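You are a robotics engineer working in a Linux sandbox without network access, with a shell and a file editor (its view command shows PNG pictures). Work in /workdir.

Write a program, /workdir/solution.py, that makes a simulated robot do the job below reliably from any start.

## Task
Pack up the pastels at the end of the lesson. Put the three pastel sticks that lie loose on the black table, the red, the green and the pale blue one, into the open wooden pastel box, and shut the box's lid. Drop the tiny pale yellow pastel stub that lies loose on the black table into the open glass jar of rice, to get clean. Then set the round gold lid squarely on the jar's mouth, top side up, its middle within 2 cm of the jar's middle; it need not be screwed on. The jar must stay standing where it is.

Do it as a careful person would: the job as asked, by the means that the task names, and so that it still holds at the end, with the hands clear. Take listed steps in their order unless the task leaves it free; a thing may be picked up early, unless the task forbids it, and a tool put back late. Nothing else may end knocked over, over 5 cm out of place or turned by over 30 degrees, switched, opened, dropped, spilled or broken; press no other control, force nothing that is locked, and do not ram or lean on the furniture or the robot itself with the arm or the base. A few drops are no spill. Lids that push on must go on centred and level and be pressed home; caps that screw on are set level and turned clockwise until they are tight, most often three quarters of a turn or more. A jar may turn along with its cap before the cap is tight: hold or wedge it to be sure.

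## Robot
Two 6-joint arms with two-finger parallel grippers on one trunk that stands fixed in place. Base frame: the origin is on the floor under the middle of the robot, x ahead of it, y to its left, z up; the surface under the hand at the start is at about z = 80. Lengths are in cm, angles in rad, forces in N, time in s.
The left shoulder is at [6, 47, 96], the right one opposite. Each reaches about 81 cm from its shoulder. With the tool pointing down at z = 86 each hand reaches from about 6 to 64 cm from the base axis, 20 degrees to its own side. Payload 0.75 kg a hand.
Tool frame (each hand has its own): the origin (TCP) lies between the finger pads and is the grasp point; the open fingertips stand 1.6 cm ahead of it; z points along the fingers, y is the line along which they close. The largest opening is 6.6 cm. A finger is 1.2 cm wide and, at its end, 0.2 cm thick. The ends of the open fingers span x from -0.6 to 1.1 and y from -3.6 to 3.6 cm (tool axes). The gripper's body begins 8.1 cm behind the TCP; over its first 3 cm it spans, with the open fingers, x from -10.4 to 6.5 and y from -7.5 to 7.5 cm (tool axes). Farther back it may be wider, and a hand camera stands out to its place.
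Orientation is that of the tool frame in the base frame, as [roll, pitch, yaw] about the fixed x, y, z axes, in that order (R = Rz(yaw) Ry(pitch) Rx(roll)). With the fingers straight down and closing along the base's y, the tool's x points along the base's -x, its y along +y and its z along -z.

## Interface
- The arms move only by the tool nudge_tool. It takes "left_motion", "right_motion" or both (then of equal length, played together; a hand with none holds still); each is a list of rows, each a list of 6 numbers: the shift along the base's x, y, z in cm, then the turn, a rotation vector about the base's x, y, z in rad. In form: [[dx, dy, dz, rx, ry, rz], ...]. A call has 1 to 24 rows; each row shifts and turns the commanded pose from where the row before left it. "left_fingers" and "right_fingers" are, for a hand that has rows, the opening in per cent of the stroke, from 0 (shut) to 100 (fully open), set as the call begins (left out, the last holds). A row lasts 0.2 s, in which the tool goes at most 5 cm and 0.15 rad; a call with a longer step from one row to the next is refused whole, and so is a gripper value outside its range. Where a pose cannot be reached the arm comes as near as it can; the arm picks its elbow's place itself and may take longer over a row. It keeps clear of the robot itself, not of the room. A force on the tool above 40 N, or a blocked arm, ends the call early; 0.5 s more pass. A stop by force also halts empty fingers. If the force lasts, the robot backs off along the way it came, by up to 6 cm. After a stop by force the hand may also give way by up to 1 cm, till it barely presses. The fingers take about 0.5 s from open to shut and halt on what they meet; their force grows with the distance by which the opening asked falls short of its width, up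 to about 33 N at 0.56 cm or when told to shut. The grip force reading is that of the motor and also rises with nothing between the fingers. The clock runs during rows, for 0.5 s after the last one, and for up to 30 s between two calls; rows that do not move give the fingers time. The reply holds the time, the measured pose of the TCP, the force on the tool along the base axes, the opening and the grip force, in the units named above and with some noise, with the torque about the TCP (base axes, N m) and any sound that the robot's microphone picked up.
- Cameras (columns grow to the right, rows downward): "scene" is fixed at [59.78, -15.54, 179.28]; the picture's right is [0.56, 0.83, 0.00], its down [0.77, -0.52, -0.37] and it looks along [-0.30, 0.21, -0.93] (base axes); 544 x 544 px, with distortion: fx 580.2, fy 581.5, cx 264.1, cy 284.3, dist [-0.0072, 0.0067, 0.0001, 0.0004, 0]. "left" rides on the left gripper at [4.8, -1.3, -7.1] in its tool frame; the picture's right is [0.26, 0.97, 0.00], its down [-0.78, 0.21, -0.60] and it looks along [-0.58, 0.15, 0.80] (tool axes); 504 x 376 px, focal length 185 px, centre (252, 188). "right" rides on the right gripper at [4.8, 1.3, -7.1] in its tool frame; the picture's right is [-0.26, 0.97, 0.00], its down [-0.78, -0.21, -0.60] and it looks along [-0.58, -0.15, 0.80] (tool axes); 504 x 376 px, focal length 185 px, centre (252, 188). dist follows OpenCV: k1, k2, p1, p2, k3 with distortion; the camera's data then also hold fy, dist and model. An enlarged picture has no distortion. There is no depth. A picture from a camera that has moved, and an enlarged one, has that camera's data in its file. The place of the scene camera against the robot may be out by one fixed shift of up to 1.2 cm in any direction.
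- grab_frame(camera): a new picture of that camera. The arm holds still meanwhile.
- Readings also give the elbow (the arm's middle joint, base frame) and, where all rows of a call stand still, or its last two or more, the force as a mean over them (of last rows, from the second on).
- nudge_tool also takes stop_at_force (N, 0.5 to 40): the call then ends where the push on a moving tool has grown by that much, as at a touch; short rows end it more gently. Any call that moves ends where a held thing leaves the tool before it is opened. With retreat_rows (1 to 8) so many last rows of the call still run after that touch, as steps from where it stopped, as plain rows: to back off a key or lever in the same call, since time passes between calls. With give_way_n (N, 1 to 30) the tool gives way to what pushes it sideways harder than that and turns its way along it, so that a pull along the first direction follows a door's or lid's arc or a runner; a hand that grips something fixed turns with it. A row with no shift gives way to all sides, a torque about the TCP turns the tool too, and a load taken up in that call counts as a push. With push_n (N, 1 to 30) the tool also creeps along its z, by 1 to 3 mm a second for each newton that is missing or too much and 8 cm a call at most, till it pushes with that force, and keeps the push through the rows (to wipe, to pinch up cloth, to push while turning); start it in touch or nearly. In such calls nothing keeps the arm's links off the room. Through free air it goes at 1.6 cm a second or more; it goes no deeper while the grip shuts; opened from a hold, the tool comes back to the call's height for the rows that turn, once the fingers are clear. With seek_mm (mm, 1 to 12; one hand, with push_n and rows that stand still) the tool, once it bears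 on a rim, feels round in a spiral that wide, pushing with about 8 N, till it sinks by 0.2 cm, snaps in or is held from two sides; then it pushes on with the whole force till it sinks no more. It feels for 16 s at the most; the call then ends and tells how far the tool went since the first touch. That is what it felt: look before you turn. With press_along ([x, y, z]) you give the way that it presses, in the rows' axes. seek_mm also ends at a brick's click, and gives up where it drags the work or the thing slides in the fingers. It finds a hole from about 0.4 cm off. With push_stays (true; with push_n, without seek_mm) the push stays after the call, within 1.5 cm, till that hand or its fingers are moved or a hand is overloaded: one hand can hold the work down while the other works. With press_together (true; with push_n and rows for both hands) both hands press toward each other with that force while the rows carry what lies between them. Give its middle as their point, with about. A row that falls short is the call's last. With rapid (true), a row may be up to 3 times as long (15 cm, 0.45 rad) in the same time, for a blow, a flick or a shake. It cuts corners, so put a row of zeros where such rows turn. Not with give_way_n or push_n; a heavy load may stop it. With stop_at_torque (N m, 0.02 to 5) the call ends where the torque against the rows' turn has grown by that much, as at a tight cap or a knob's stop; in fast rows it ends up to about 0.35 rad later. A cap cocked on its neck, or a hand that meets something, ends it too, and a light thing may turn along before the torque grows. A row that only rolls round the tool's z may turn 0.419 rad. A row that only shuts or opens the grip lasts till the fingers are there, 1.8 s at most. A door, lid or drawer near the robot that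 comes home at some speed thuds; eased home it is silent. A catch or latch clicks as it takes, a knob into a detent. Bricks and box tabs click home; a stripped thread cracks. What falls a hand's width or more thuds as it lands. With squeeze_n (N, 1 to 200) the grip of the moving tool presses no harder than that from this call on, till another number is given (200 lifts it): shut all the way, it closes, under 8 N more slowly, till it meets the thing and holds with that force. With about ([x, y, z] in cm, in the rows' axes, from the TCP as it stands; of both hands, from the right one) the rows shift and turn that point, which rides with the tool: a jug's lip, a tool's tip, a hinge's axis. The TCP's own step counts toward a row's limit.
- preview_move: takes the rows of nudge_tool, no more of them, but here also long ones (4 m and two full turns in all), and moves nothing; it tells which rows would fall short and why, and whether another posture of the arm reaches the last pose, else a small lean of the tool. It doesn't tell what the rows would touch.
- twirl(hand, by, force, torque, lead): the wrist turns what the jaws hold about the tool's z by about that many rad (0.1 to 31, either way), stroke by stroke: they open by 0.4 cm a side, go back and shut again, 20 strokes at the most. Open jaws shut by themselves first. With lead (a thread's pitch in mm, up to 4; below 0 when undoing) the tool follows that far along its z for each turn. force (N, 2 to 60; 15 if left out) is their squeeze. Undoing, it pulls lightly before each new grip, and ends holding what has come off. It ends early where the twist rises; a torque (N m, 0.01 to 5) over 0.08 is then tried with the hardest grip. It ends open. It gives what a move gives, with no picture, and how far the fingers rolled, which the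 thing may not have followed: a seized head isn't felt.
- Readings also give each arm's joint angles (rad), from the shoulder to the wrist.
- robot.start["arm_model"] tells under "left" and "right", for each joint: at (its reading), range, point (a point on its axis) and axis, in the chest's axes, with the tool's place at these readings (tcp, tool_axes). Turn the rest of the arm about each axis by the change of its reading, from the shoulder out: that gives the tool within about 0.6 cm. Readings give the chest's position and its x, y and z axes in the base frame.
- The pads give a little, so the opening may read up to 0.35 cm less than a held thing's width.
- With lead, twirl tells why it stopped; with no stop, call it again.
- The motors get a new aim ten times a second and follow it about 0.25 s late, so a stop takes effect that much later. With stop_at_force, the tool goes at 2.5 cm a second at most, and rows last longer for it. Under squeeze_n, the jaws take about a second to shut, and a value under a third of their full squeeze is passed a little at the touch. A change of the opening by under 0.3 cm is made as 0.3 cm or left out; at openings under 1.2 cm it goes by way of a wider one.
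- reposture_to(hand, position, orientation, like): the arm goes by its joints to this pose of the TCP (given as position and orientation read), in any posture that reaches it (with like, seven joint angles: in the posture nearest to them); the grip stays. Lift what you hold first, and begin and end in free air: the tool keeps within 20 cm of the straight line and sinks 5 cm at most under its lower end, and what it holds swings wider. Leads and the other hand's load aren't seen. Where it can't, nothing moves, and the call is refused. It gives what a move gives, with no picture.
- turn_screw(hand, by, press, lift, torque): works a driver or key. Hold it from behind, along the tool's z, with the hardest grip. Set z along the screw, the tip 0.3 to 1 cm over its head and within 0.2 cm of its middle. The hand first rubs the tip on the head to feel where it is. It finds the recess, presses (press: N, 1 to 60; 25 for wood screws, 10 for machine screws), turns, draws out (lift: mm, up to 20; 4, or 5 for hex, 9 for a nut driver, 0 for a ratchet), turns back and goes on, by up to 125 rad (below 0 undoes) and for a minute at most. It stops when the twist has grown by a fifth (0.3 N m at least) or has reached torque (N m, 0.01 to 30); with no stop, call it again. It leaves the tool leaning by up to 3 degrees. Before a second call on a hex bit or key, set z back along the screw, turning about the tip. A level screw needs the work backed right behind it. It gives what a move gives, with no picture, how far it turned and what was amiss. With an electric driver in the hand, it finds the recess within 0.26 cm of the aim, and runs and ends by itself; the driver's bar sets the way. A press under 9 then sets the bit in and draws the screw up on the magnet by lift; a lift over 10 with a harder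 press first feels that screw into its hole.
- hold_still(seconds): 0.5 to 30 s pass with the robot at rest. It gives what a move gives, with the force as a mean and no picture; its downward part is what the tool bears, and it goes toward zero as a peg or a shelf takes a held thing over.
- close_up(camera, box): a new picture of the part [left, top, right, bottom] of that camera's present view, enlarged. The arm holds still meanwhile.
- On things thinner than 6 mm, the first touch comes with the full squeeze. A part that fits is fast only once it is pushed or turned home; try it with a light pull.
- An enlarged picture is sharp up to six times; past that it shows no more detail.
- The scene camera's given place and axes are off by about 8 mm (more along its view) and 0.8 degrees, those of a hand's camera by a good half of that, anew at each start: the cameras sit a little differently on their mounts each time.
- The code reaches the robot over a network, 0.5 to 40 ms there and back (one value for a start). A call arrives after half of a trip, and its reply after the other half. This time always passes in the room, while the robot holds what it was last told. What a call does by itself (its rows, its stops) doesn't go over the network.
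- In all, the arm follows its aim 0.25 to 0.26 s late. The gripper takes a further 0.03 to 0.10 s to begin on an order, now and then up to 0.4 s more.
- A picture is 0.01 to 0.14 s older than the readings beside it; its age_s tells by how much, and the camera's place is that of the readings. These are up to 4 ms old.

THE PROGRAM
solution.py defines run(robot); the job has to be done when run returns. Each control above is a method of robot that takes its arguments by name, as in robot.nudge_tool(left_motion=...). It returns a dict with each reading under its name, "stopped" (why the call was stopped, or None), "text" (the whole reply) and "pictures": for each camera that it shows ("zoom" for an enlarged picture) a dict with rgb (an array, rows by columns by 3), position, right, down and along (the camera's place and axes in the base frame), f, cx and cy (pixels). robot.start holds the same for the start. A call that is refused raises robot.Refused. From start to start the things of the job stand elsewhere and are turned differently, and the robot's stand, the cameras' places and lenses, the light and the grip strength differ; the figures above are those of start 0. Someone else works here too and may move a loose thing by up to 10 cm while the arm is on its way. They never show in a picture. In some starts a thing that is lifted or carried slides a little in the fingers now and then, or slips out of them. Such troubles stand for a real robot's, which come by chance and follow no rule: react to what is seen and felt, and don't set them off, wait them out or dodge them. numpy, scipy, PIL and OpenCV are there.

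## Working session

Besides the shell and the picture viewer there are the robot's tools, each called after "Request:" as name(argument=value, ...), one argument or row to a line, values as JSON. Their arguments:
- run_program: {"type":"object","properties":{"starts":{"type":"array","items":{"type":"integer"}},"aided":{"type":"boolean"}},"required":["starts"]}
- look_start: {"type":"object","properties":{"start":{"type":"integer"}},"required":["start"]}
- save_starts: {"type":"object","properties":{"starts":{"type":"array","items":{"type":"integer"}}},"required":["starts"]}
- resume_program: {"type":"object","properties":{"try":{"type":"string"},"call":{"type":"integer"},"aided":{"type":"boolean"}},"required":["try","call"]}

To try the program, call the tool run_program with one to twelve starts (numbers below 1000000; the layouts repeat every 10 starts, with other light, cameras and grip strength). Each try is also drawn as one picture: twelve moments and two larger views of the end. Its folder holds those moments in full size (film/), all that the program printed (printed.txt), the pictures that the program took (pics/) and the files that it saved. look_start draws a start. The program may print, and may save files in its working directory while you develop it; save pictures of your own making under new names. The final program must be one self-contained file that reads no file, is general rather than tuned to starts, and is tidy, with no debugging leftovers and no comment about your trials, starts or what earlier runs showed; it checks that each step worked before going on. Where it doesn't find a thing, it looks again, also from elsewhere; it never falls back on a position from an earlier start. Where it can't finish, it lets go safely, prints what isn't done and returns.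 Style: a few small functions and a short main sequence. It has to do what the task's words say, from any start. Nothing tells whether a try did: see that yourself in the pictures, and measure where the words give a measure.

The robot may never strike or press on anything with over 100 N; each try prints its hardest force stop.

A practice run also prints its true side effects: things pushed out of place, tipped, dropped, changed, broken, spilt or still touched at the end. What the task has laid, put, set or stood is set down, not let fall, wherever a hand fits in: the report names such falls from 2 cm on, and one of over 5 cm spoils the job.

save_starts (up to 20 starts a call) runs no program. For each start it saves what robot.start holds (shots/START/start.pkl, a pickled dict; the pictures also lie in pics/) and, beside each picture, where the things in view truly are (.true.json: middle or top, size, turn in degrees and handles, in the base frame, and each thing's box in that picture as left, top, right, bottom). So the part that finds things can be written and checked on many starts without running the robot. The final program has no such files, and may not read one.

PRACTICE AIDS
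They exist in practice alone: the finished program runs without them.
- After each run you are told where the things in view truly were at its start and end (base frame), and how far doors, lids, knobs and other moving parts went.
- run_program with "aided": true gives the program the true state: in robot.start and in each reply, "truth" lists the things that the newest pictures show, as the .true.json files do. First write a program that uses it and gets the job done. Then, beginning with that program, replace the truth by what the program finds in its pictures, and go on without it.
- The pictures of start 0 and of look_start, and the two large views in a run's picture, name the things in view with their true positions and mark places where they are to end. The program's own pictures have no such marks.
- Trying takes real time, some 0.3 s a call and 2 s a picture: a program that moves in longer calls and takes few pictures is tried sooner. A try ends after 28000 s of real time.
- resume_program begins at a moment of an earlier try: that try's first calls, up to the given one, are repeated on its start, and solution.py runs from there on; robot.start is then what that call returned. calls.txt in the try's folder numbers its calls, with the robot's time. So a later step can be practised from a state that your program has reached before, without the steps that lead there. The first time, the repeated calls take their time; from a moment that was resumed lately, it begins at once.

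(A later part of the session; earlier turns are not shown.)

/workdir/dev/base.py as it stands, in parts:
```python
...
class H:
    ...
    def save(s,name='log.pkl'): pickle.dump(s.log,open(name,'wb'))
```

Request:
run_program(
  starts=[60010,61121,62232,63343,64454,65565,66676,67787,68898,69909,123454,900007],
)

```text
start 60010: the program ran to its end; ended at 271 s after 228 calls; force stops 0; side effects: none; picture: runs/028_start60010/film.png
truly, at the start (base frame, cm): scarlet pastel middle [36.9, 20.1, 80.6], turned 109.0 degrees; wooden pastel box middle [40.0, 2.0, 81.1], turned -90.0 degrees; leaf green pastel middle [41.2, 33.3, 80.6], turned 87.0 degrees; sky blue pastel middle [28.1, 11.0, 80.7], turned 174.0 degrees; pastel box lid middle [51.9, 2.0, 90.5], turned to 104.0 degrees (shut 0.0, open 104.0); butter pastel stub middle [34.0, -20.4, 80.7], turned -31.0 degrees; rice jar middle [42.6, -19.3, 86.4], turned -21.0 degrees; jar lid middle [40.0, -31.0, 80.7], turned -90.0 degrees; white pastel middle [36.0, 12.9, 81.5], turned -1.0 degrees; rose pastel middle [35.8, -8.9, 81.4], turned 1.0 degrees; lemon pastel middle [35.7, 9.4, 81.5], turned 3.0 degrees; crimson pastel middle [36.0, -5.2, 81.4], turned 0.0 degrees; gold pastel middle [36.3, 5.5, 81.4], turned 2.0 degrees; ochre pastel middle [36.0, 2.1, 81.5], turned -1.0 degrees; ash grey pastel middle [44.1, -8.9, 81.4], turned 2.0 degrees; cobalt pastel middle [43.8, 9.2, 81.4], turned 2.0 degrees
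truly, at the end (base frame, cm): wooden pastel box middle [40.1, 2.1, 81.1], turned -90.0 degrees; pastel box lid middle [40.0, 2.1, 83.3], turned to -0.0 degrees (shut 0.0, open 104.0); butter pastel stub middle [42.5, -19.3, 83.1], turned -68.0 degrees; rice jar middle [42.6, -19.4, 86.4], turned -21.0 degrees; jar lid middle [42.6, -19.4, 92.7], turned -91.0 degrees; cream pastel middle [53.8, -47.4, 80.7], turned -52.0 degrees; graphite stick middle [52.1, -24.1, 80.3], turned 122.0 degrees
truly, parts that move: pastel box lid turns from 0 (shut) to 104 (open) degrees: 104 at the start, -0 to 104 on the way, -0 at the end; fixative pump slides from 0 (shut) to 6 (open) mm: -0 at the start, -0 to -0 on the way, -0 at the end
All done.

start 61121: the program ran to its end; ended at 273 s after 230 calls; force stops 0; side effects: none; picture: runs/028_start61121/film.png
truly, at the start (base frame, cm): scarlet pastel middle [31.6, 21.7, 80.6], turned -32.0 degrees; wooden pastel box middle [40.0, 2.0, 81.1], turned -90.0 degrees; leaf green pastel middle [47.4, 26.6, 80.6], turned 82.0 degrees; sky blue pastel middle [29.1, 7.9, 80.7], turned 96.0 degrees; pastel box lid middle [51.9, 2.0, 90.5], turned to 104.0 degrees (shut 0.0, open 104.0); butter pastel stub middle [35.7, -24.7, 80.7], turned -166.0 degrees; rice jar middle [38.7, -18.4, 86.4], turned -8.0 degrees; jar lid middle [40.0, -31.0, 80.7], turned -90.0 degrees; lemon pastel middle [35.7, 9.4, 81.5], turned 3.0 degrees; white pastel middle [36.0, 12.9, 81.5], turned -1.0 degrees; rose pastel middle [35.8, -8.9, 81.4], turned 1.0 degrees; gold pastel middle [36.3, 5.5, 81.4], turned 2.0 degrees; crimson pastel middle [36.0, -5.2, 81.4], turned 0.0 degrees; ochre pastel middle [36.0, 2.1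, 81.5], turned -1.0 degrees; cobalt pastel middle [43.8, 9.2, 81.4], turned 2.0 degrees; turquoise pastel middle [44.1, 5.6, 81.4], turned -2.0 degrees
truly, at the end (base frame, cm): wooden pastel box middle [39.9, 2.2, 81.1], turned -90.0 degrees; pastel box lid middle [39.8, 2.2, 83.3], turned to -0.0 degrees (shut 0.0, open 104.0); butter pastel stub middle [38.1, -18.2, 83.2], turned 98.0 degrees; rice jar middle [38.7, -18.4, 86.4], turned -9.0 degrees; jar lid middle [38.7, -18.4, 92.7], turned -105.0 degrees; cream pastel middle [53.8, -47.4, 80.7], turned -52.0 degrees; graphite stick middle [52.1, -24.1, 80.3], turned 122.0 degrees
truly, parts that move: pastel box lid turns from 0 (shut) to 104 (open) degrees: 104 at the start, -0 to 104 on the way, -0 at the end; fixative pump slides from 0 (shut) to 6 (open) mm: -0 at the start, -0 to -0 on the way, -0 at the end
All done.

start 62232: the program ran to its end; ended at 288 s after 228 calls; force stops 0; side effects: none; picture: runs/028_start62232/film.png
truly, at the start (base frame, cm): scarlet pastel middle [38.9, 37.1, 80.6], turned 19.0 degrees; wooden pastel box middle [45.0, 12.0, 81.1], turned -90.0 degrees; leaf green pastel middle [48.6, 41.0, 80.6], turned -49.0 degrees; sky blue pastel middle [31.4, 23.0, 80.7], turned 89.0 degrees; pastel box lid middle [56.9, 12.0, 90.5], turned to 104.0 degrees (shut 0.0, open 104.0); butter pastel stub middle [50.8, -15.1, 80.7], turned -82.0 degrees; rice jar middle [43.1, -7.7, 86.4], turned -90.0 degrees; jar lid middle [45.0, -21.0, 80.7], turned -90.0 degrees; white pastel middle [41.0, 22.9, 81.5], turned -1.0 degrees; lemon pastel middle [40.7, 19.4, 81.5], turned 3.0 degrees; gold pastel middle [41.3, 15.5, 81.4], turned 2.0 degrees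; rose pastel middle [40.8, 1.1, 81.4], turned 1.0 degrees; ochre pastel middle [41.0, 12.1, 81.5], turned -1.0 degrees; crimson pastel middle [41.0, 4.8, 81.4], turned 0.0 degrees; cobalt pastel middle [48.8, 19.2, 81.4], turned 2.0 degrees; turquoise pastel middle [49.1, 15.6, 81.4], turned -2.0 degrees
truly, at the end (base frame, cm): wooden pastel box middle [45.0, 12.0, 81.1], turned -90.0 degrees; pastel box lid middle [44.9, 12.0, 83.3], turned to -0.0 degrees (shut 0.0, open 104.0); butter pastel stub middle [43.2, -7.7, 83.1], turned -143.0 degrees; rice jar middle [43.1, -7.8, 86.4], turned -90.0 degrees; jar lid middle [43.1, -7.8, 92.7], turned -61.0 degrees
truly, parts that move: pastel box lid turns from 0 (shut) to 104 (open) degrees: 104 at the start, -0 to 104 on the way, -0 at the end; fixative pump slides from 0 (shut) to 6 (open) mm: -0 at the start, -0 to -0 on the way, -0 at the end
All done.

start 63343: the program ran to its end; ended at 270 s after 220 calls; force stops 0; side effects: none; picture: runs/028_start63343/film.png
truly, at the start (base frame, cm): scarlet pastel middle [36.3, 29.7, 80.6], turned -8.0 degrees; wooden pastel box middle [40.0, 12.0, 81.1], turned -90.0 degrees; leaf green pastel middle [38.1, 41.7, 80.6], turned -157.0 degrees; sky blue pastel middle [26.8, 13.7, 80.7], turned 53.0 degrees; pastel box lid middle [51.9, 12.0, 90.5], turned to 104.0 degrees (shut 0.0, open 104.0); butter pastel stub middle [27.3, -28.2, 80.7], turned -123.0 degrees; rice jar middle [33.2, -7.2, 86.4], turned -100.0 degrees; jar lid middle [40.0, -21.0, 80.7], turned -90.0 degrees; lemon pastel middle [35.7, 19.4, 81.5], turned 3.0 degrees; white pastel middle [36.0, 22.9, 81.5], turned -1.0 degrees; rose pastel middle [35.8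, 1.1, 81.4], turned 1.0 degrees; gold pastel middle [36.3, 15.5, 81.4], turned 2.0 degrees; crimson pastel middle [36.0, 4.8, 81.4], turned 0.0 degrees; ochre pastel middle [36.0, 12.1, 81.5], turned -1.0 degrees; cobalt pastel middle [43.8, 19.2, 81.4], turned 2.0 degrees; ash grey pastel middle [44.1, 1.1, 81.4], turned 2.0 degrees
truly, at the end (base frame, cm): wooden pastel box middle [40.0, 12.0, 81.1], turned -90.0 degrees; pastel box lid middle [39.9, 12.0, 83.3], turned to -0.0 degrees (shut 0.0, open 104.0); butter pastel stub middle [33.2, -7.3, 83.2], turned -127.0 degrees; rice jar middle [33.0, -7.1, 86.4], turned -100.0 degrees; jar lid middle [33.0, -7.1, 92.7], turned -61.0 degrees; cream pastel middle [53.8, -37.4, 80.7], turned -52.0 degrees
truly, parts that move: pastel box lid turns from 0 (shut) to 104 (open) degrees: 104 at the start, -0 to 104 on the way, -0 at the end; fixative pump slides from 0 (shut) to 6 (open) mm: -0 at the start, -0 to -0 on the way, -0 at the end
All done.

start 64454: the program ran to its end; ended at 272 s after 234 calls; force stops 0; side effects: none; picture: runs/028_start64454/film.png
truly, at the start (base frame, cm): scarlet pastel middle [41.3, 23.9, 80.6], turned -30.0 degrees; wooden pastel box middle [40.0, -3.0, 81.1], turned -90.0 degrees; leaf green pastel middle [47.9, 18.7, 80.6], turned 6.0 degrees; sky blue pastel middle [24.6, 11.5, 80.7], turned -34.0 degrees; pastel box lid middle [51.9, -3.0, 90.5], turned to 104.0 degrees (shut 0.0, open 104.0); butter pastel stub middle [30.3, -34.1, 80.7], turned -72.0 degrees; rice jar middle [41.9, -25.3, 86.4], turned 162.0 degrees; jar lid middle [40.0, -36.0, 80.7], turned -90.0 degrees; rose pastel middle [35.8, -13.9, 81.4], turned 1.0 degrees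; crimson pastel middle [36.0, -10.2, 81.4], turned 0.0 degrees; ash grey pastel middle [44.1, -13.9, 81.4], turned 2.0 degrees; umber pastel middle [44.1, -10.4, 81.5], turned 3.0 degrees; ochre pastel middle [36.0, -2.9, 81.5], turned -1.0 degrees; pine green pastel middle [44.2, -6.6, 81.4], turned -2.0 degrees; gold pastel middle [36.3, 0.5, 81.4], turned 2.0 degrees; microfibre cloth middle [63.0, 37.3, 81.1], its own corners [[54.8, 45.1, 80.3], [54.6, 44.1, 80.9], [53.4, 43.5, 81.2], [55.5, 45.2, 82.0]], 27% lying open
truly, at the end (base frame, cm): wooden pastel box middle [40.0, -3.2, 81.1], turned -90.0 degrees; pastel box lid middle [39.9, -3.2, 83.3], turned to -0.0 degrees (shut 0.0, open 104.0); butter pastel stub middle [41.8, -25.3, 83.1], turned -160.0 degrees; rice jar middle [41.8, -25.4, 86.4], turned 161.0 degrees; jar lid middle [41.8, -25.4, 92.7], turned 165.0 degrees; cream pastel middle [53.8, -52.4, 80.7], turned -52.0 degrees; graphite stick middle [52.1, -29.1, 80.3], turned 122.0 degrees; oak moulding sample middle [53.0, -24.5, 80.5], turned 108.0 degrees
truly, parts that move: pastel box lid turns from 0 (shut) to 104 (open) degrees: 104 at the start, -0 to 104 on the way, -0 at the end; fixative pump slides from 0 (shut) to 6 (open) mm: -0 at the start, -0 to -0 on the way, -0 at the end
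All done.

start 65565: the program ran to its end; ended at 277 s after 225 calls; force stops 0; side effects: none; picture: runs/028_start65565/film.png
truly, at the start (base frame, cm): scarlet pastel middle [31.4, 26.1, 80.6], turned 164.0 degrees; wooden pastel box middle [40.0, 7.0, 81.1], turned -90.0 degrees; leaf green pastel middle [42.2, 38.2, 80.6], turned -51.0 degrees; sky blue pastel middle [24.3, 19.3, 80.7], turned -63.0 degrees; pastel box lid middle [51.9, 7.0, 90.5], turned to 104.0 degrees (shut 0.0, open 104.0); butter pastel stub middle [37.0, -10.6, 80.7], turned -66.0 degrees; rice jar middle [40.2, -17.6, 86.4], turned 82.0 degrees; jar lid middle [40.0, -26.0, 80.7], turned -90.0 degrees; rose pastel middle [35.8, -3.9, 81.4], turned 1.0 degrees; crimson pastel middle [36.0, -0.2, 81.4], turned 0.0 degrees; lemon pastel middle [35.7, 14.4, 81.5], turned 3.0 degrees; gold pastel middle [36.3, 10.5, 81.4], turned 2.0 degrees; ochre pastel middle [36.1, 7.1, 81.5], turned -1.0 degrees; white pastel middle [36.0, 17.9, 81.5], turned -1.0 degrees; ash grey pastel middle [44.1, -3.9, 81.4], turned 2.0 degrees; umber pastel middle [44.1, -0.4, 81.5], turned 3.0 degrees
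truly, at the end (base frame, cm): wooden pastel box middle [40.0, 7.1, 81.1], turned -90.0 degrees; pastel box lid middle [39.9, 7.1, 83.3], turned to -0.0 degrees (shut 0.0, open 104.0); butter pastel stub middle [40.2, -17.6, 83.2], turned 152.0 degrees; rice jar middle [40.2, -17.6, 86.4], turned 82.0 degrees; jar lid middle [40.2, -17.6, 92.7], turned -150.0 degrees; cream pastel middle [53.8, -42.4, 80.7], turned -52.0 degrees
truly, parts that move: pastel box lid turns from 0 (shut) to 104 (open) degrees: 104 at the start, -0 to 104 on the way, -0 at the end; fixative pump slides from 0 (shut) to 6 (open) mm: -0 at the start, -0 to -0 on the way, -0 at the end
All done.

start 66676: the program ran to its end; ended at 284 s after 227 calls; force stops 0; side effects: none; picture: runs/028_start66676/film.png
truly, at the start (base frame, cm): scarlet pastel middle [36.6, 33.2, 80.6], turned -171.0 degrees; wooden pastel box middle [45.0, 7.0, 81.1], turned -90.0 degrees; leaf green pastel middle [45.9, 25.8, 80.6], turned -51.0 degrees; sky blue pastel middle [29.9, 17.3, 80.7], turned -37.0 degrees; pastel box lid middle [56.9, 7.0, 90.5], turned to 104.0 degrees (shut 0.0, open 104.0); butter pastel stub middle [33.6, -22.6, 80.7], turned -75.0 degrees; rice jar middle [46.9, -13.6, 86.4], turned 15.0 degrees; jar lid middle [45.0, -26.0, 80.7], turned -90.0 degrees; lemon pastel middle [40.7, 14.4, 81.5], turned 3.0 degrees; gold pastel middle [41.3, 10.5, 81.4], turned 2.0 degrees; ochre pastel middle [41.0, 7.1, 81.5], turned -1.0 degrees; white pastel middle [41.0, 17.9, 81.5], turned -1.0 degrees; rose pastel middle [40.8, -3.9, 81.4], turned 1.0 degrees; crimson pastel middle [41.0, -0.2, 81.4], turned 0.0 degrees; cobalt pastel middle [48.8, 14.2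, 81.4], turned 2.0 degrees; turquoise pastel middle [49.1, 10.6, 81.4], turned -2.0 degrees
truly, at the end (base frame, cm): wooden pastel box middle [45.0, 7.0, 81.1], turned -90.0 degrees; pastel box lid middle [44.9, 7.0, 83.3], turned to -0.0 degrees (shut 0.0, open 104.0); butter pastel stub middle [46.9, -13.9, 83.0], turned -150.0 degrees; rice jar middle [47.0, -13.7, 86.4], turned 15.0 degrees; jar lid middle [47.0, -13.7, 92.7], turned -93.0 degrees
truly, parts that move: pastel box lid turns from 0 (shut) to 104 (open) degrees: 104 at the start, -0 to 104 on the way, -0 at the end; fixative pump slides from 0 (shut) to 6 (open) mm: -0 at the start, -0 to -0 on the way, -0 at the end
All done.

start 67787: the program ran to its end; ended at 283 s after 233 calls; force stops 0; side effects: none; picture: runs/028_start67787/film.png
truly, at the start (base frame, cm): scarlet pastel middle [34.5, 26.4, 80.6], turned -15.0 degrees; wooden pastel box middle [45.0, 2.0, 81.1], turned -90.0 degrees; leaf green pastel middle [43.6, 19.8, 80.6], turned 94.0 degrees; sky blue pastel middle [29.8, 17.2, 80.7], turned 151.0 degrees; pastel box lid middle [56.9, 2.0, 90.5], turned to 104.0 degrees (shut 0.0, open 104.0); butter pastel stub middle [38.9, -35.3, 80.7], turned 19.0 degrees; rice jar middle [49.8, -17.1, 86.4], turned -96.0 degrees; jar lid middle [45.0, -31.0, 80.7], turned -90.0 degrees; lemon pastel middle [40.7, 9.4, 81.5], turned 3.0 degrees; white pastel middle [41.0, 12.9, 81.5], turned -1.0 degrees; rose pastel middle [40.8, -8.9, 81.4], turned 1.0 degrees; gold pastel middle [41.3, 5.5, 81.4], turned 2.0 degrees; crimson pastel middle [41.0, -5.2, 81.4], turned 0.0 degrees; ochre pastel middle [41.0, 2.1, 81.5], turned -1.0 degrees; cobalt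 pastel middle [48.8, 9.2, 81.4], turned 2.0 degrees; turquoise pastel middle [49.1, 5.6, 81.4], turned -2.0 degrees
truly, at the end (base frame, cm): wooden pastel box middle [44.9, 2.0, 81.1], turned -90.0 degrees; pastel box lid middle [44.8, 2.0, 83.3], turned to -0.0 degrees (shut 0.0, open 104.0); butter pastel stub middle [49.5, -17.5, 83.1], turned 18.0 degrees; rice jar middle [49.8, -17.3, 86.4], turned -96.0 degrees; jar lid middle [49.8, -17.3, 92.7], turned -45.0 degrees
truly, parts that move: pastel box lid turns from 0 (shut) to 104 (open) degrees: 104 at the start, -0 to 104 on the way, -0 at the end; fixative pump slides from 0 (shut) to 6 (open) mm: -0 at the start, -0 to -0 on the way, -0 at the end
All done.

start 68898: the program ran to its end; ended at 269 s after 219 calls; force stops 0; side effects: none; picture: runs/028_start68898/film.png
truly, at the start (base frame, cm): scarlet pastel middle [32.0, 34.0, 80.6], turned -20.0 degrees; wooden pastel box middle [40.0, 12.0, 81.1], turned -90.0 degrees; leaf green pastel middle [44.8, 43.8, 80.6], turned -95.0 degrees; sky blue pastel middle [30.0, 29.0, 80.7], turned 25.0 degrees; pastel box lid middle [51.9, 12.0, 90.5], turned to 104.0 degrees (shut 0.0, open 104.0); butter pastel stub middle [25.0, -10.9, 80.7], turned 53.0 degrees; rice jar middle [40.8, -8.0, 86.4], turned -42.0 degrees; jar lid middle [40.0, -21.0, 80.7], turned -90.0 degrees; rose pastel middle [35.8, 1.1, 81.4], turned 1.0 degrees; crimson pastel middle [36.0, 4.8, 81.4], turned 0.0 degrees; ash grey pastel middle [44.1, 1.1, 81.4], turned 2.0 degrees; lemon pastel middle [35.7, 19.4, 81.5], turned 3.0 degrees; gold pastel middle [36.3, 15.5, 81.4], turned 2.0 degrees; white pastel middle [36.0, 22.9, 81.5],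 turned -1.0 degrees; ochre pastel middle [36.1, 12.1, 81.5], turned -1.0 degrees; umber pastel middle [44.1, 4.6, 81.5], turned 3.0 degrees
truly, at the end (base frame, cm): wooden pastel box middle [40.0, 12.0, 81.1], turned -90.0 degrees; pastel box lid middle [39.9, 12.0, 83.3], turned to -0.0 degrees (shut 0.0, open 104.0); butter pastel stub middle [40.7, -8.4, 83.2], turned 71.0 degrees; rice jar middle [40.8, -8.0, 86.4], turned -42.0 degrees; jar lid middle [40.8, -8.0, 92.7], turned -43.0 degrees; cream pastel middle [53.8, -37.4, 80.7], turned -52.0 degrees
truly, parts that move: pastel box lid turns from 0 (shut) to 104 (open) degrees: 104 at the start, -0 to 104 on the way, -0 at the end; fixative pump slides from 0 (shut) to 6 (open) mm: -0 at the start, -0 to -0 on the way, -0 at the end
All done.

start 69909: the program ran to its end; ended at 277 s after 224 calls; force stops 0; side effects: none; picture: runs/028_start69909/film.png
truly, at the start (base frame, cm): scarlet pastel middle [33.7, 29.9, 80.6], turned -41.0 degrees; wooden pastel box middle [40.0, 12.0, 81.1], turned -90.0 degrees; leaf green pastel middle [48.7, 37.9, 80.6], turned -101.0 degrees; sky blue pastel middle [24.5, 22.9, 80.7], turned 55.0 degrees; pastel box lid middle [51.9, 12.0, 90.5], turned to 104.0 degrees (shut 0.0, open 104.0); butter pastel stub middle [28.2, -23.3, 80.7], turned -111.0 degrees; rice jar middle [34.0, -11.2, 86.4], turned -132.0 degrees; jar lid middle [40.0, -21.0, 80.7], turned -90.0 degrees; lemon pastel middle [35.7, 19.4, 81.5], turned 3.0 degrees; gold pastel middle [36.3, 15.5, 81.4], turned 2.0 degrees; white pastel middle [36.0, 22.9, 81.5], turned -1.0 degrees; ochre pastel middle [36.0, 12.1, 81.5], turned -1.0 degrees; rose pastel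 middle [35.8, 1.1, 81.4], turned 1.0 degrees; crimson pastel middle [36.0, 4.8, 81.4], turned 0.0 degrees; cobalt pastel middle [43.8, 19.2, 81.4], turned 2.0 degrees; turquoise pastel middle [44.1, 15.6, 81.4], turned -2.0 degrees
truly, at the end (base frame, cm): wooden pastel box middle [39.9, 12.1, 81.1], turned -90.0 degrees; pastel box lid middle [39.8, 12.1, 83.3], turned to -0.0 degrees (shut 0.0, open 104.0); butter pastel stub middle [33.7, -11.6, 83.2], turned 56.0 degrees; rice jar middle [33.9, -11.2, 86.4], turned -132.0 degrees; jar lid middle [33.9, -11.2, 92.7], turned -106.0 degrees; cream pastel middle [53.8, -37.4, 80.7], turned -52.0 degrees
truly, parts that move: pastel box lid turns from 0 (shut) to 104 (open) degrees: 104 at the start, -0 to 104 on the way, -0 at the end; fixative pump slides from 0 (shut) to 6 (open) mm: -0 at the start, -0 to -0 on the way, -0 at the end
All done.

start 123454: the program ran to its end; ended at 257 s after 216 calls; force stops 0; side effects: none; picture: runs/028_start123454/film.png
truly, at the start (base frame, cm): scarlet pastel middle [41.3, 23.9, 80.6], turned -30.0 degrees; wooden pastel box middle [40.0, -3.0, 81.1], turned -90.0 degrees; leaf green pastel middle [47.9, 18.7, 80.6], turned 6.0 degrees; sky blue pastel middle [24.6, 11.5, 80.7], turned -34.0 degrees; pastel box lid middle [51.9, -3.0, 90.5], turned to 104.0 degrees (shut 0.0, open 104.0); butter pastel stub middle [30.3, -34.1, 80.7], turned -72.0 degrees; rice jar middle [41.9, -25.3, 86.4], turned 161.0 degrees; jar lid middle [40.0, -36.0, 80.7], turned -90.0 degrees; white pastel middle [36.0, 7.9, 81.5], turned -1.0 degrees; lemon pastel middle [35.7, 4.4, 81.5], turned 3.0 degrees; gold pastel middle [36.3, 0.5, 81.4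], turned 2.0 degrees; ochre pastel middle [36.0, -2.9, 81.5], turned -1.0 degrees; cobalt pastel middle [43.8, 4.2, 81.4], turned 2.0 degrees; rose pastel middle [35.8, -13.9, 81.4], turned 1.0 degrees; turquoise pastel middle [44.1, 0.6, 81.4], turned -2.0 degrees; crimson pastel middle [36.0, -10.2, 81.4], turned 0.0 degrees
truly, at the end (base frame, cm): wooden pastel box middle [40.0, -3.2, 81.1], turned -90.0 degrees; pastel box lid middle [39.9, -3.2, 83.3], turned to -0.0 degrees (shut 0.0, open 104.0); butter pastel stub middle [42.0, -25.5, 83.1], turned -161.0 degrees; rice jar middle [42.0, -25.3, 86.4], turned 162.0 degrees; jar lid middle [42.0, -25.3, 92.7], turned 2.0 degrees; cream pastel middle [53.8, -52.4, 80.7], turned -52.0 degrees; graphite stick middle [52.1, -29.1, 80.3], turned 122.0 degrees
truly, parts that move: pastel box lid turns from 0 (shut) to 104 (open) degrees: 104 at the start, -0 to 104 on the way, -0 at the end; fixative pump slides from 0 (shut) to 6 (open) mm: -0 at the start, -0 to -0 on the way, -0 at the end
All done.

start 900007: the program ran to its end; ended at 272 s after 221 calls; force stops 0; side effects: none; picture: runs/028_start900007/film.png
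truly, at the start (base frame, cm): scarlet pastel middle [34.5, 26.4, 80.6], turned -15.0 degrees; wooden pastel box middle [45.0, 2.0, 81.1], turned -90.0 degrees; leaf green pastel middle [43.6, 19.8, 80.6], turned 94.0 degrees; sky blue pastel middle [29.8, 17.2, 80.7], turned 151.0 degrees; pastel box lid middle [56.9, 2.0, 90.5], turned to 104.0 degrees (shut 0.0, open 104.0); butter pastel stub middle [38.9, -35.3, 80.7], turned 19.0 degrees; rice jar middle [49.8, -17.1, 86.4], turned -96.0 degrees; jar lid middle [45.0, -31.0, 80.7], turned -90.0 degrees; lemon pastel middle [40.7, 9.4, 81.5], turned 3.0 degrees; rose pastel middle [40.8, -8.9, 81.4], turned 1.0 degrees; white pastel middle [41.0, 12.9, 81.5], turned -1.0 degrees; gold pastel middle [41.3, 5.5, 81.4], turned 2.0 degrees; ochre pastel middle [41.0, 2.1, 81.5], turned -1.0 degrees; crimson pastel middle [41.0, -5.2, 81.4], turned 0.0 degrees; ash grey pastel middle [49.1, -8.9, 81.4], turned 2.0 degrees; cobalt pastel middle [48.8, 9.2, 81.4], turned 2.0 degrees
truly, at the end (base frame, cm): wooden pastel box middle [45.0, 2.0, 81.1], turned -90.0 degrees; pastel box lid middle [44.9, 2.0, 83.3], turned to -0.0 degrees (shut 0.0, open 104.0); butter pastel stub middle [49.5, -17.2, 83.1], turned 33.0 degrees; rice jar middle [49.7, -17.2, 86.4], turned -95.0 degrees; jar lid middle [49.7, -17.2, 92.7], turned -104.0 degrees; cream pastel middle [58.8, -47.4, 80.7], turned -52.0 degrees
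truly, parts that move: pastel box lid turns from 0 (shut) to 104 (open) degrees: 104 at the start, -0 to 104 on the way, -0 at the end; fixative pump slides from 0 (shut) to 6 (open) mm: -0 at the start, -0 to -0 on the way, -0 at the end
All done.
```

```bash
cd /workdir && cmp solution.py final_v2.py && echo same; ls runs | tail -30; wc -l solution.py
```

```text
same
025_start4433
025_start4544
025_start4655
025_start4766
025_start4877
025_start4988
025_start5099
025_start51234
025_start777777
026_start4433
026_start4877
026_start51234
027_start2444
027_start4433
027_start447
027_start4877
027_start51234
027_start774
028_start123454
028_start60010
028_start61121
028_start62232
028_start63343
028_start64454
028_start65565
028_start66676
028_start67787
028_start68898
028_start69909
028_start900007
1413 solution.py
```

```bash
cd /workdir && ls runs/028_start60010 runs/028_start60010/pics runs/028_start60010/film; cat runs/028_start60010/printed.txt; grep -n "scene" runs/028_start60010/calls.txt | head -40; tail -120 solution.py
```

```text
runs/028_start60010:
calls.txt
film
film.png
pics
printed.txt
solution.py

runs/028_start60010/film:
00_0s.png
01_21s.png
02_41s.png
03_58s.png
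04_75s.png
05_94s.png
06_112s.png
07_136s.png
08_162s.png
09_195s.png
10_232s.png
11_271s.png

runs/028_start60010/pics:
000_left.json
000_left.png
000_right.json
000_right.png
000_scene.json
000_scene.png
001_zoom.json
001_zoom.png
003_zoom.json
003_zoom.png
004_zoom.json
004_zoom.png
006_zoom.json
006_zoom.png
007_scene.json
007_scene.png
008_zoom.json
008_zoom.png
009_scene.json
009_scene.png
010_zoom.json
010_zoom.png
011_zoom.json
011_zoom.png
012_zoom.json
012_zoom.png
013_zoom.json
013_zoom.png
014_zoom.json
014_zoom.png
015_zoom.json
015_zoom.png
016_zoom.json
016_zoom.png
017_zoom.json
017_zoom.png
018_zoom.json
018_zoom.png
022_zoom.json
022_zoom.png
023_left.json
023_left.png
028_left.json
028_left.png
029_zoom.json
029_zoom.png
032_left.json
032_left.png
033_zoom.json
033_zoom.png
044_left.json
044_left.png
047_left.json
047_left.png
056_left.json
056_left.png
057_zoom.json
057_zoom.png
064_left.json
064_left.png
065_zoom.json
065_zoom.png
068_left.json
068_left.png
069_zoom.json
069_zoom.png
081_left.json
081_left.png
083_left.json
083_left.png
094_left.json
094_left.png
095_zoom.json
095_zoom.png
100_left.json
100_left.png
101_zoom.json
101_zoom.png
103_left.json
103_left.png
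104_zoom.json
104_zoom.png
115_left.json
115_left.png
118_left.json
118_left.png
126_left.json
126_left.png
127_zoom.json
127_zoom.png
133_left.json
133_left.png
146_left.json
146_left.png
157_left.json
157_left.png
170_zoom.json
170_zoom.png
171_right.json
171_right.png
177_right.json
177_right.png
178_zoom.json
178_zoom.png
180_right.json
180_right.png
182_zoom.json
182_zoom.png
195_zoom.json
195_zoom.png
197_zoom.json
197_zoom.png
209_zoom.json
209_zoom.png
215_right.json
215_right.png
216_zoom.json
216_zoom.png
218_right.json
218_right.png
219_zoom.json
219_zoom.png
233_zoom.json
233_zoom.png
235_zoom.json
235_zoom.png
236_zoom.json
236_zoom.png
249_zoom.json
249_zoom.png
256_zoom.json
256_zoom.png
All done.
        axes = facing(heading, pitch)
        return Pose(mouth(table, 13) - back * turn("z", heading)[:, 0] - axes @ arm.mount.place, axes)

    now = table.busy.pose().axes if table.busy else facing(0)
    way = min(itertools.product(table.arms.values(), HEADINGS, (0, -15, -25)), key=lambda way: (
        table.effort(way[0], pose(*way)) + 5 * (way[0] is not table.busy)
        + np.linalg.norm(rotation_between(now, facing(*way[1:])))))
    arm = table.use(way[0])
    arm.grip(FULL_OPENING)
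    arm.travel(pose(*way), table.obstacles())


def rice_shows_stub(table):
    """Look into the jar for the stub."""
    face_jar(table, 1.2)
    view = measure_jar(table, 1.5)
    return stub_in_rice(view, table.things["jar"].centre)


def drop_stub(table):
    """Let the stub go inside the jar's mouth and see that it lies in the rice."""
    if table.lost("stub") and (table.stub_dropped or rice_shows_stub(table)):
        return
    _, arm, pitch, _, _, heading, _ = table.pick("stub", mouth(table), HEADINGS)
    sight_jar(table)
    arm.move(holding_pose("stub", mouth(table, 1.0), heading, pitch), within=0.25)
    if arm.lower(holding_pose("stub", mouth(table, -0.8), heading, pitch)) > 0.5:
        raise Trouble("the stub does not go into the jar's mouth")
    table.release(0.7)
    table.stub_dropped = True
    if not rice_shows_stub(table):
        raise Trouble("the stub does not show in the rice")


def lid_in_hand(table):
    """The middle of the held lid's top and its tilt, as a rotation vector."""
    arm, here = table.busy, table.busy.pose()
    view, across, ahead = arm.close_up(here.tip, 5), here.axes[:, 1], np.cross(here.axes[:, 1], UP)
    view.clear[:] = 1
    top = here.tip + (LID_HEIGHT + 0.2) * UP - holding_pose("lid", np.zeros(3), 0, table.grasp.pitch).tip
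    ways = block_diag([0.8 * ahead, 0.8 * UP], [0.3 * across, 0.18 * ahead])
    fit, support = max((fit_circles(view, LID_TOP, np.r_[top, 0, 0, 0], ways[:count], steps)
                        for count, steps in ((3, 23), (4, 13))), key=lambda option: option[1])
    if support < 0.4:
        raise Trouble("the lid does not show in the fingers")
    return fit[:3], fit[3:]


def seat_lid(table):
    """Lower the held lid, level, over the jar's neck. Where it catches, it tips to the side that it is off to."""
    arm, offset = table.busy, np.zeros(3)
    for _ in range(5):
        sight_jar(table)
        (top, tilt), here = lid_in_hand(table), arm.pose()
        level = Rotation.from_rotvec(-tilt).as_matrix()
        on_rim = Pose(mouth(table, LID_HEIGHT) + offset + level @ (here.tip - top), level @ here.axes)
        arm.move(raised(on_rim, 1.2))
        arm.expect()
        arm.move(raised(on_rim, 0.8), within=0.12)
        arm.move(raised(on_rim, 0.35), within=0.07)
        arm.lower(raised(on_rim, -LID_SEAT - 0.15))
        top, tilt = lid_in_hand(table)
        if top[2] < mouth(table, LID_HEIGHT - LID_SEAT + 0.3)[2] and np.linalg.norm(tilt) < np.radians(6):
            return
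        arm.move(raised(on_rim, 2.0))
        offset = 0.7 * offset - 0.13 * np.cross(tilt, UP) / (np.linalg.norm(tilt) + 1e-3)
    raise Trouble("the lid does not go on the jar")


def jar_is_capped(table):
    """Whether the lid shows level on the jar; if it lies askew there, its place is noted."""
    face_jar(table, 8.0)
    view = table.busy.close_up(mouth(table), 7)
    find, tilt = fit_lid(view, mouth(table, 1.0))
    if find and tilt > 7:
        table.things["lid"] = find
    return find is not None and tilt <= 7


def cap_jar(table):
    """Set the lid on the jar and see that it lies level there."""
    if table.lost("lid") and jar_is_capped(table):
        return
    table.pick("lid", mouth(table), HEADINGS)
    seat_lid(table)
    table.release(1)
    if not jar_is_capped(table):
        raise Trouble("the lid does not show level on the jar")


# ---------------------------------------------------------------- the job

def attempt(table, step, *names):
    """Do a step, looking the table over after each mishap; if it cannot be done, empty the hands."""
    for count in range(4):
        try:
            if count:
                table.recover()
            step(table, *names)
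            return True
        except (Trouble, table.robot.Refused) as trouble:
            print(f"Trouble: {trouble}")
    with contextlib.suppress(Trouble, table.robot.Refused):
        table.recover()
        table.clear_hands()
    return False


def run(robot):
    try:
        table = Table(robot)
    except (Trouble, robot.Refused) as trouble:
        print(f"Nothing is done: {trouble}")
        return
    done = {f"{name} in the box": attempt(table, pack_stick, name) for name in STICKS}
    done["box shut"] = all(done.values()) and attempt(table, shut_box)
    done["stub in the rice"] = attempt(table, drop_stub)
    done["lid on the jar"] = done["stub in the rice"] and attempt(table, cap_jar)
    done["hands clear"] = attempt(table, Table.clear_hands)
    print("All done." if all(done.values()) else "Not done: " + ", ".join(part for part in done if not done[part]))
```

```bash
cd /workdir && sed -n 1,400p runs/028_start60010/calls.txt | cut -c1-110 | sed -n 120,160p; grep -n "def pack_stick" -A45 solution.py; grep -n "def shut_box" -A45 solution.py
```

```text
120 138.5 s nudge_tool
121 139.9 s nudge_tool
122 141.4 s nudge_tool
123 142.3 s nudge_tool
124 143.7 s nudge_tool
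125 145.4 s nudge_tool
126 145.4 s grab_frame
127 147.0 s nudge_tool
128 147.7 s nudge_tool
129 149.1 s nudge_tool
130 151.4 s nudge_tool
131 152.7 s nudge_tool
132 158.4 s nudge_tool
133 162.1 s nudge_tool
134 162.8 s nudge_tool
135 162.9 s grab_frame
136 164.1 s nudge_tool
137 164.8 s nudge_tool
138 165.5 s nudge_tool
139 166.2 s nudge_tool
140 167.0 s nudge_tool
141 167.7 s nudge_tool
142 169.0 s nudge_tool
143 174.6 s nudge_tool
144 175.3 s nudge_tool
145 178.0 s nudge_tool
146 178.7 s nudge_tool
147 178.8 s close_up
148 180.7 s grab_frame
149 185.0 s nudge_tool
150 190.3 s nudge_tool
151 192.4 s nudge_tool
152 193.2 s nudge_tool
153 193.2 s grab_frame
154 193.5 s close_up
155 194.7 s nudge_tool
156 194.7 s grab_frame
157 195.1 s close_up
158 196.1 s nudge_tool
159 196.8 s nudge_tool
160 197.5 s nudge_tool
1192:def pack_stick(table, name):
1193-    """Lay a stick in its slot and see that it lies there."""
1194-    if table.box.opening < 60:
1195-        raise Trouble("the box does not stand open")
1196-    if table.lost(name) and fell_into_box(table, name):
1197-        return
1198-    box, slot = table.box, table.slots[name]
1199-    grasp = table.pick(name, box.slot_floor(slot), [box.yaw, box.yaw + 180])
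1200-    arm, pose = grasp.arm, holding_pose(name, box.slot_floor(slot), grasp.end_heading, grasp.pitch, grasp.end_roll)
1201-    arm.travel(raised(pose, 3.4), table.obstacles())
1202-    table.look_at_box()
1203-    arm.move(raised(pose, 1.9), within=0.15)
1204-    arm.look(table.chart)
1205-    arm.move(raised(pose, 1.3), within=0.13)
1206-    arm.lower(pose)
1207-    table.release(0.55)
1208-    arm.look(table.chart)
1209-    view = arm.close_up(box.slot_floor(slot), 6)
1210-    if slot_looks(view, box, slot)[0]:
1211-        raise Trouble(f"the {name} does not show in its slot")
1212-    box.empty = [other for other in box.empty if other != slot]
1213-
1214-
1215-def straddling(box, opening, side, gap):
1216-    """The pose in which the fingers reach round the cover's left edge, which rests on the lower one."""
1217-    tilt = np.interp(opening, [10, 70], [35, 0])
1218-    axes = box.axes @ turn("y", opening) @ turn("z", 10) @ turn("x", tilt) @ [[-1, 0, 0], [0, 0, -1], [0, -1, 0]]
1219-    return Pose(box.cover_point(opening, 14.5, side, 0) - gap / 2 * axes[:, 1], axes)
1220-
1221-
1222-def lower_cover(table):
1223-    """Draw the cover forward between the loose fingers, let it down on the lower one and slip that out."""
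1224-    box, arm, wide, narrow = table.box, table.use(table.arms["left"]), FULL_OPENING, 3.0
1225-    start = box.opening - 10
1226-    arm.grip(wide)
1227-    arm.travel(straddling(box, start, 18, wide), table.obstacles())
1228-    table.look_at_box()
1229-    arm.move(straddling(box, start, 17, wide), within=0.3)
1230-    try:
1231-        arm.move(straddling(box, start, 11.1, wide), step=1.0)
1232-        for gap, openings in ((narrow, (85, 70, 55)), (wide, (45, 30, 15))):
1233-            arm.grip(gap)
1234-            for opening in openings:
1235-                box.opening = opening
1236-                arm.move(straddling(box, opening, 11.1, gap), step=1.0)
1237-        with contextlib.suppress(Trouble):
1250:def shut_box(table):
1251-    """Let the cover down, then feel with the shut fingers that it lies flat."""
1252-    if table.box.opening > 60:
1253-        lower_cover(table)
1254-    box, arm = table.box, table.use(table.arms["left"])
1255-    top = Pose(box.cover_point(0, 15, 5, COVER_THICKNESS), facing(box.yaw - 45))
1256-    arm.grip(0)
1257-    arm.travel(raised(top, 4), table.obstacles())
1258-    arm.look(table.chart)
1259-    arm.move(raised(top, 1), within=0.2)
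1260-    ajar = arm.lower(raised(top, -1.5)) - 1.5
1261-    arm.move(raised(top, 5))
1262-    if ajar > 0.35:
1263-        raise Trouble("the box's lid stands ajar")
1264-
1265-
1266-def mouth(table, height=0.0):
1267-    """The point so far above the middle of the jar's mouth."""
1268-    return table.locate("jar").centre + (JAR_HEIGHT - BAND_HEIGHT + height) * UP
1269-
1270-
1271-def measure_jar(table, span):
1272-    """Measure the jar's neck from where the busy hand is; returns the view."""
1273-    view = table.busy.close_up(table.things["jar"].centre, 6)
1274-    find = fit_neck(view, table.things["jar"].centre, span)
1275-    if find is None:
1276-        raise Trouble("the jar is not where it was seen")
1277-    table.things["jar"] = find
1278-    return view
1279-
1280-
1281-def sight_jar(table):
1282-    """Hold the thing just beyond the jar, so that the camera sees the neck past it, and measure that."""
1283-    name, arm, pitch, _, _, heading, _ = table.grasp
1284-    beyond_jar = (3.0 - 0.05 * pitch) * turn("z", heading)[:, 0]
1285-    arm.travel(holding_pose(name, mouth(table, 3.0) + beyond_jar, heading, pitch), table.obstacles())
1286-    measure_jar(table, 1.5)
1287-    arm.move(holding_pose(name, mouth(table, 1.8) + beyond_jar, heading, pitch), within=0.25)
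1288-    measure_jar(table, 0.4)
1289-
1290-
1291-def face_jar(table, back):
1292-    """Bring the camera of the handiest empty hand above the jar, so far behind its axis."""
1293-    def pose(arm, heading, pitch):
1294-        axes = facing(heading, pitch)
1295-        return Pose(mouth(table, 13) - back * turn("z", heading)[:, 0] - axes @ arm.mount.place, axes)
```

```bash
cd /workdir && cat > m028.py <<'E'
import glob, os
from PIL import Image, ImageDraw
tiles=[]
for d in sorted(glob.glob('runs/028_*')):
    p=sorted(glob.glob(d+'/pics/*.png'))
    kinds=[os.path.basename(x)[4:-4] for x in p]
    # the cover's three plain wrist pictures follow the last stick's enlarged picture
    idx=[i for i in range(len(p)-4) if kinds[i]=='zoom' and kinds[i+1:i+4]==['left']*3 and int(os.path.basename(p[i])[:3])>100]
    i=idx[-1] if idx else None
    print(d, [os.path.basename(p[j]) for j in idx])
    if i is None: continue
    im=Image.open(p[i]).convert('RGB'); im.thumbnail((400,400))
    t=Image.new('RGB',(400,400)); t.paste(im,(0,0)); ImageDraw.Draw(t).text((4,4),d[9:]+' '+os.path.basename(p[i]),fill=(255,255,0))
    tiles.append(t)
M=Image.new('RGB',(1600,400*((len(tiles)+3)//4)))
for k,t in enumerate(tiles): M.paste(t,(400*(k%4),400*(k//4)))
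M.save('m028_sticks.png')
E
python3 m028.py
```

```text
runs/028_start123454 ['123_zoom.png']
runs/028_start60010 ['104_zoom.png', '127_zoom.png']
runs/028_start61121 ['111_zoom.png', '139_zoom.png']
runs/028_start62232 ['111_zoom.png', '137_zoom.png']
runs/028_start63343 ['103_zoom.png', '124_zoom.png']
runs/028_start64454 ['128_zoom.png']
runs/028_start65565 ['101_zoom.png', '128_zoom.png']
runs/028_start66676 ['106_zoom.png', '128_zoom.png']
runs/028_start67787 ['114_zoom.png', '140_zoom.png']
runs/028_start68898 ['105_zoom.png', '127_zoom.png']
runs/028_start69909 ['104_zoom.png', '131_zoom.png']
runs/028_start900007 ['104_zoom.png', '125_zoom.png']
```

View /workdir/m028_sticks.png

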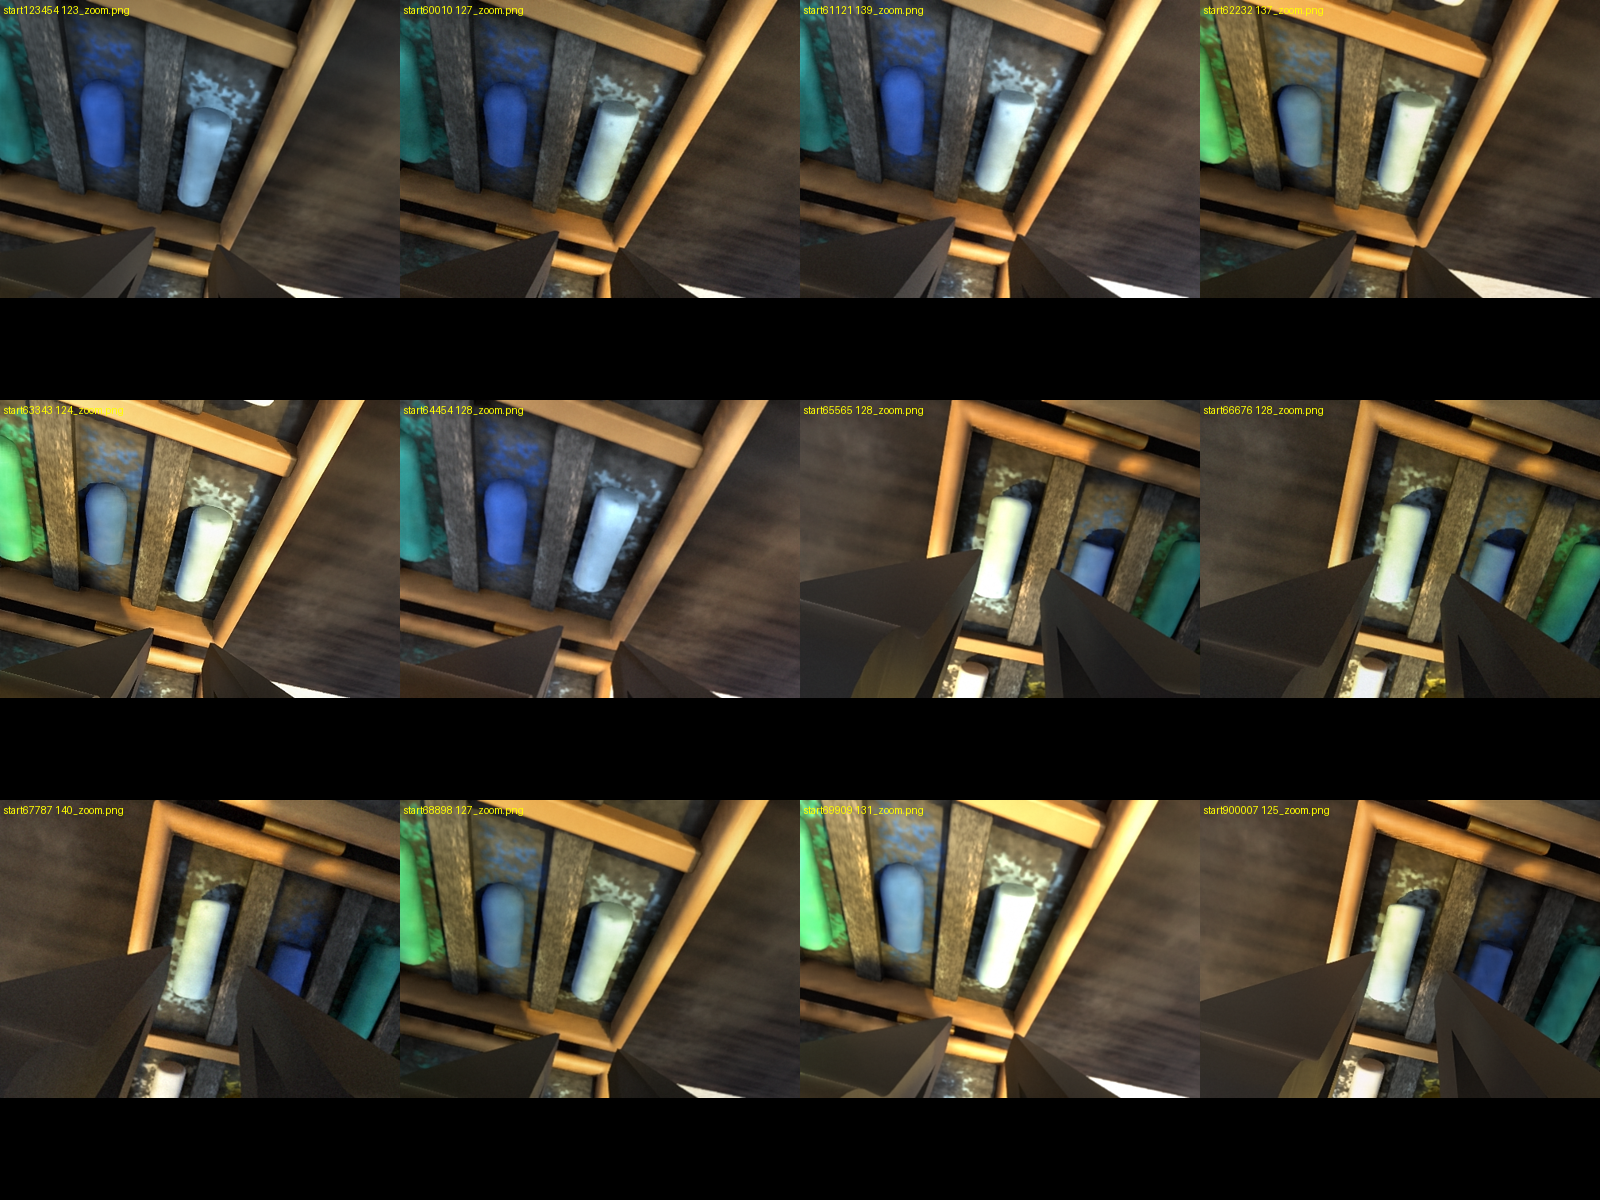

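```bash
cd /workdir && cat > m028b.py <<'E'
import glob, os, json
import numpy as np
from PIL import Image, ImageDraw
rows=[]
for d in sorted(glob.glob('runs/028_*')):
    p=sorted(glob.glob(d+'/pics/*.png'))
    n=[int(os.path.basename(x)[:3]) for x in p]
    k=[os.path.basename(x)[4:-4] for x in p]
    # a stick's check: two plain wrist pictures, then a plain one followed at once by an enlarged one
    idx=[i for i in range(3,len(p)) if k[i]=='zoom' and k[i-1] in('left','right') and n[i]==n[i-1]+1 and k[i-2]==k[i-1] and k[i-3]==k[i-1] and 40<n[i]<150]
    print(d,[n[i] for i in idx])
    rows.append((d,[p[i] for i in idx[:2]]))
M=Image.new('RGB',(6*270,4*215))
for r,(d,ps) in enumerate(rows):
    for c,x in enumerate(ps):
        im=Image.open(x).convert('RGB'); im.thumbnail((268,210)); ImageDraw.Draw(im).text((3,3),d[14:]+' '+os.path.basename(x)[:3],fill=(255,255,0))
        M.paste(im,(270*(2*(r%3)+c),215*(r//3)))
M.save('m028_redgreen.png')
E
python3 m028b.py
```

```text
runs/028_start123454 [60, 91, 123]
runs/028_start60010 [57, 95, 127]
runs/028_start61121 [56, 102, 139]
runs/028_start62232 [62, 102, 137]
runs/028_start63343 [58, 94, 124]
runs/028_start64454 [58, 90, 128]
runs/028_start65565 [55, 92, 128]
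runs/028_start66676 [59, 97, 128]
runs/028_start67787 [66, 105, 140]
runs/028_start68898 [55, 96, 127]
runs/028_start69909 [55, 94, 131]
runs/028_start900007 [61, 95, 125]
```

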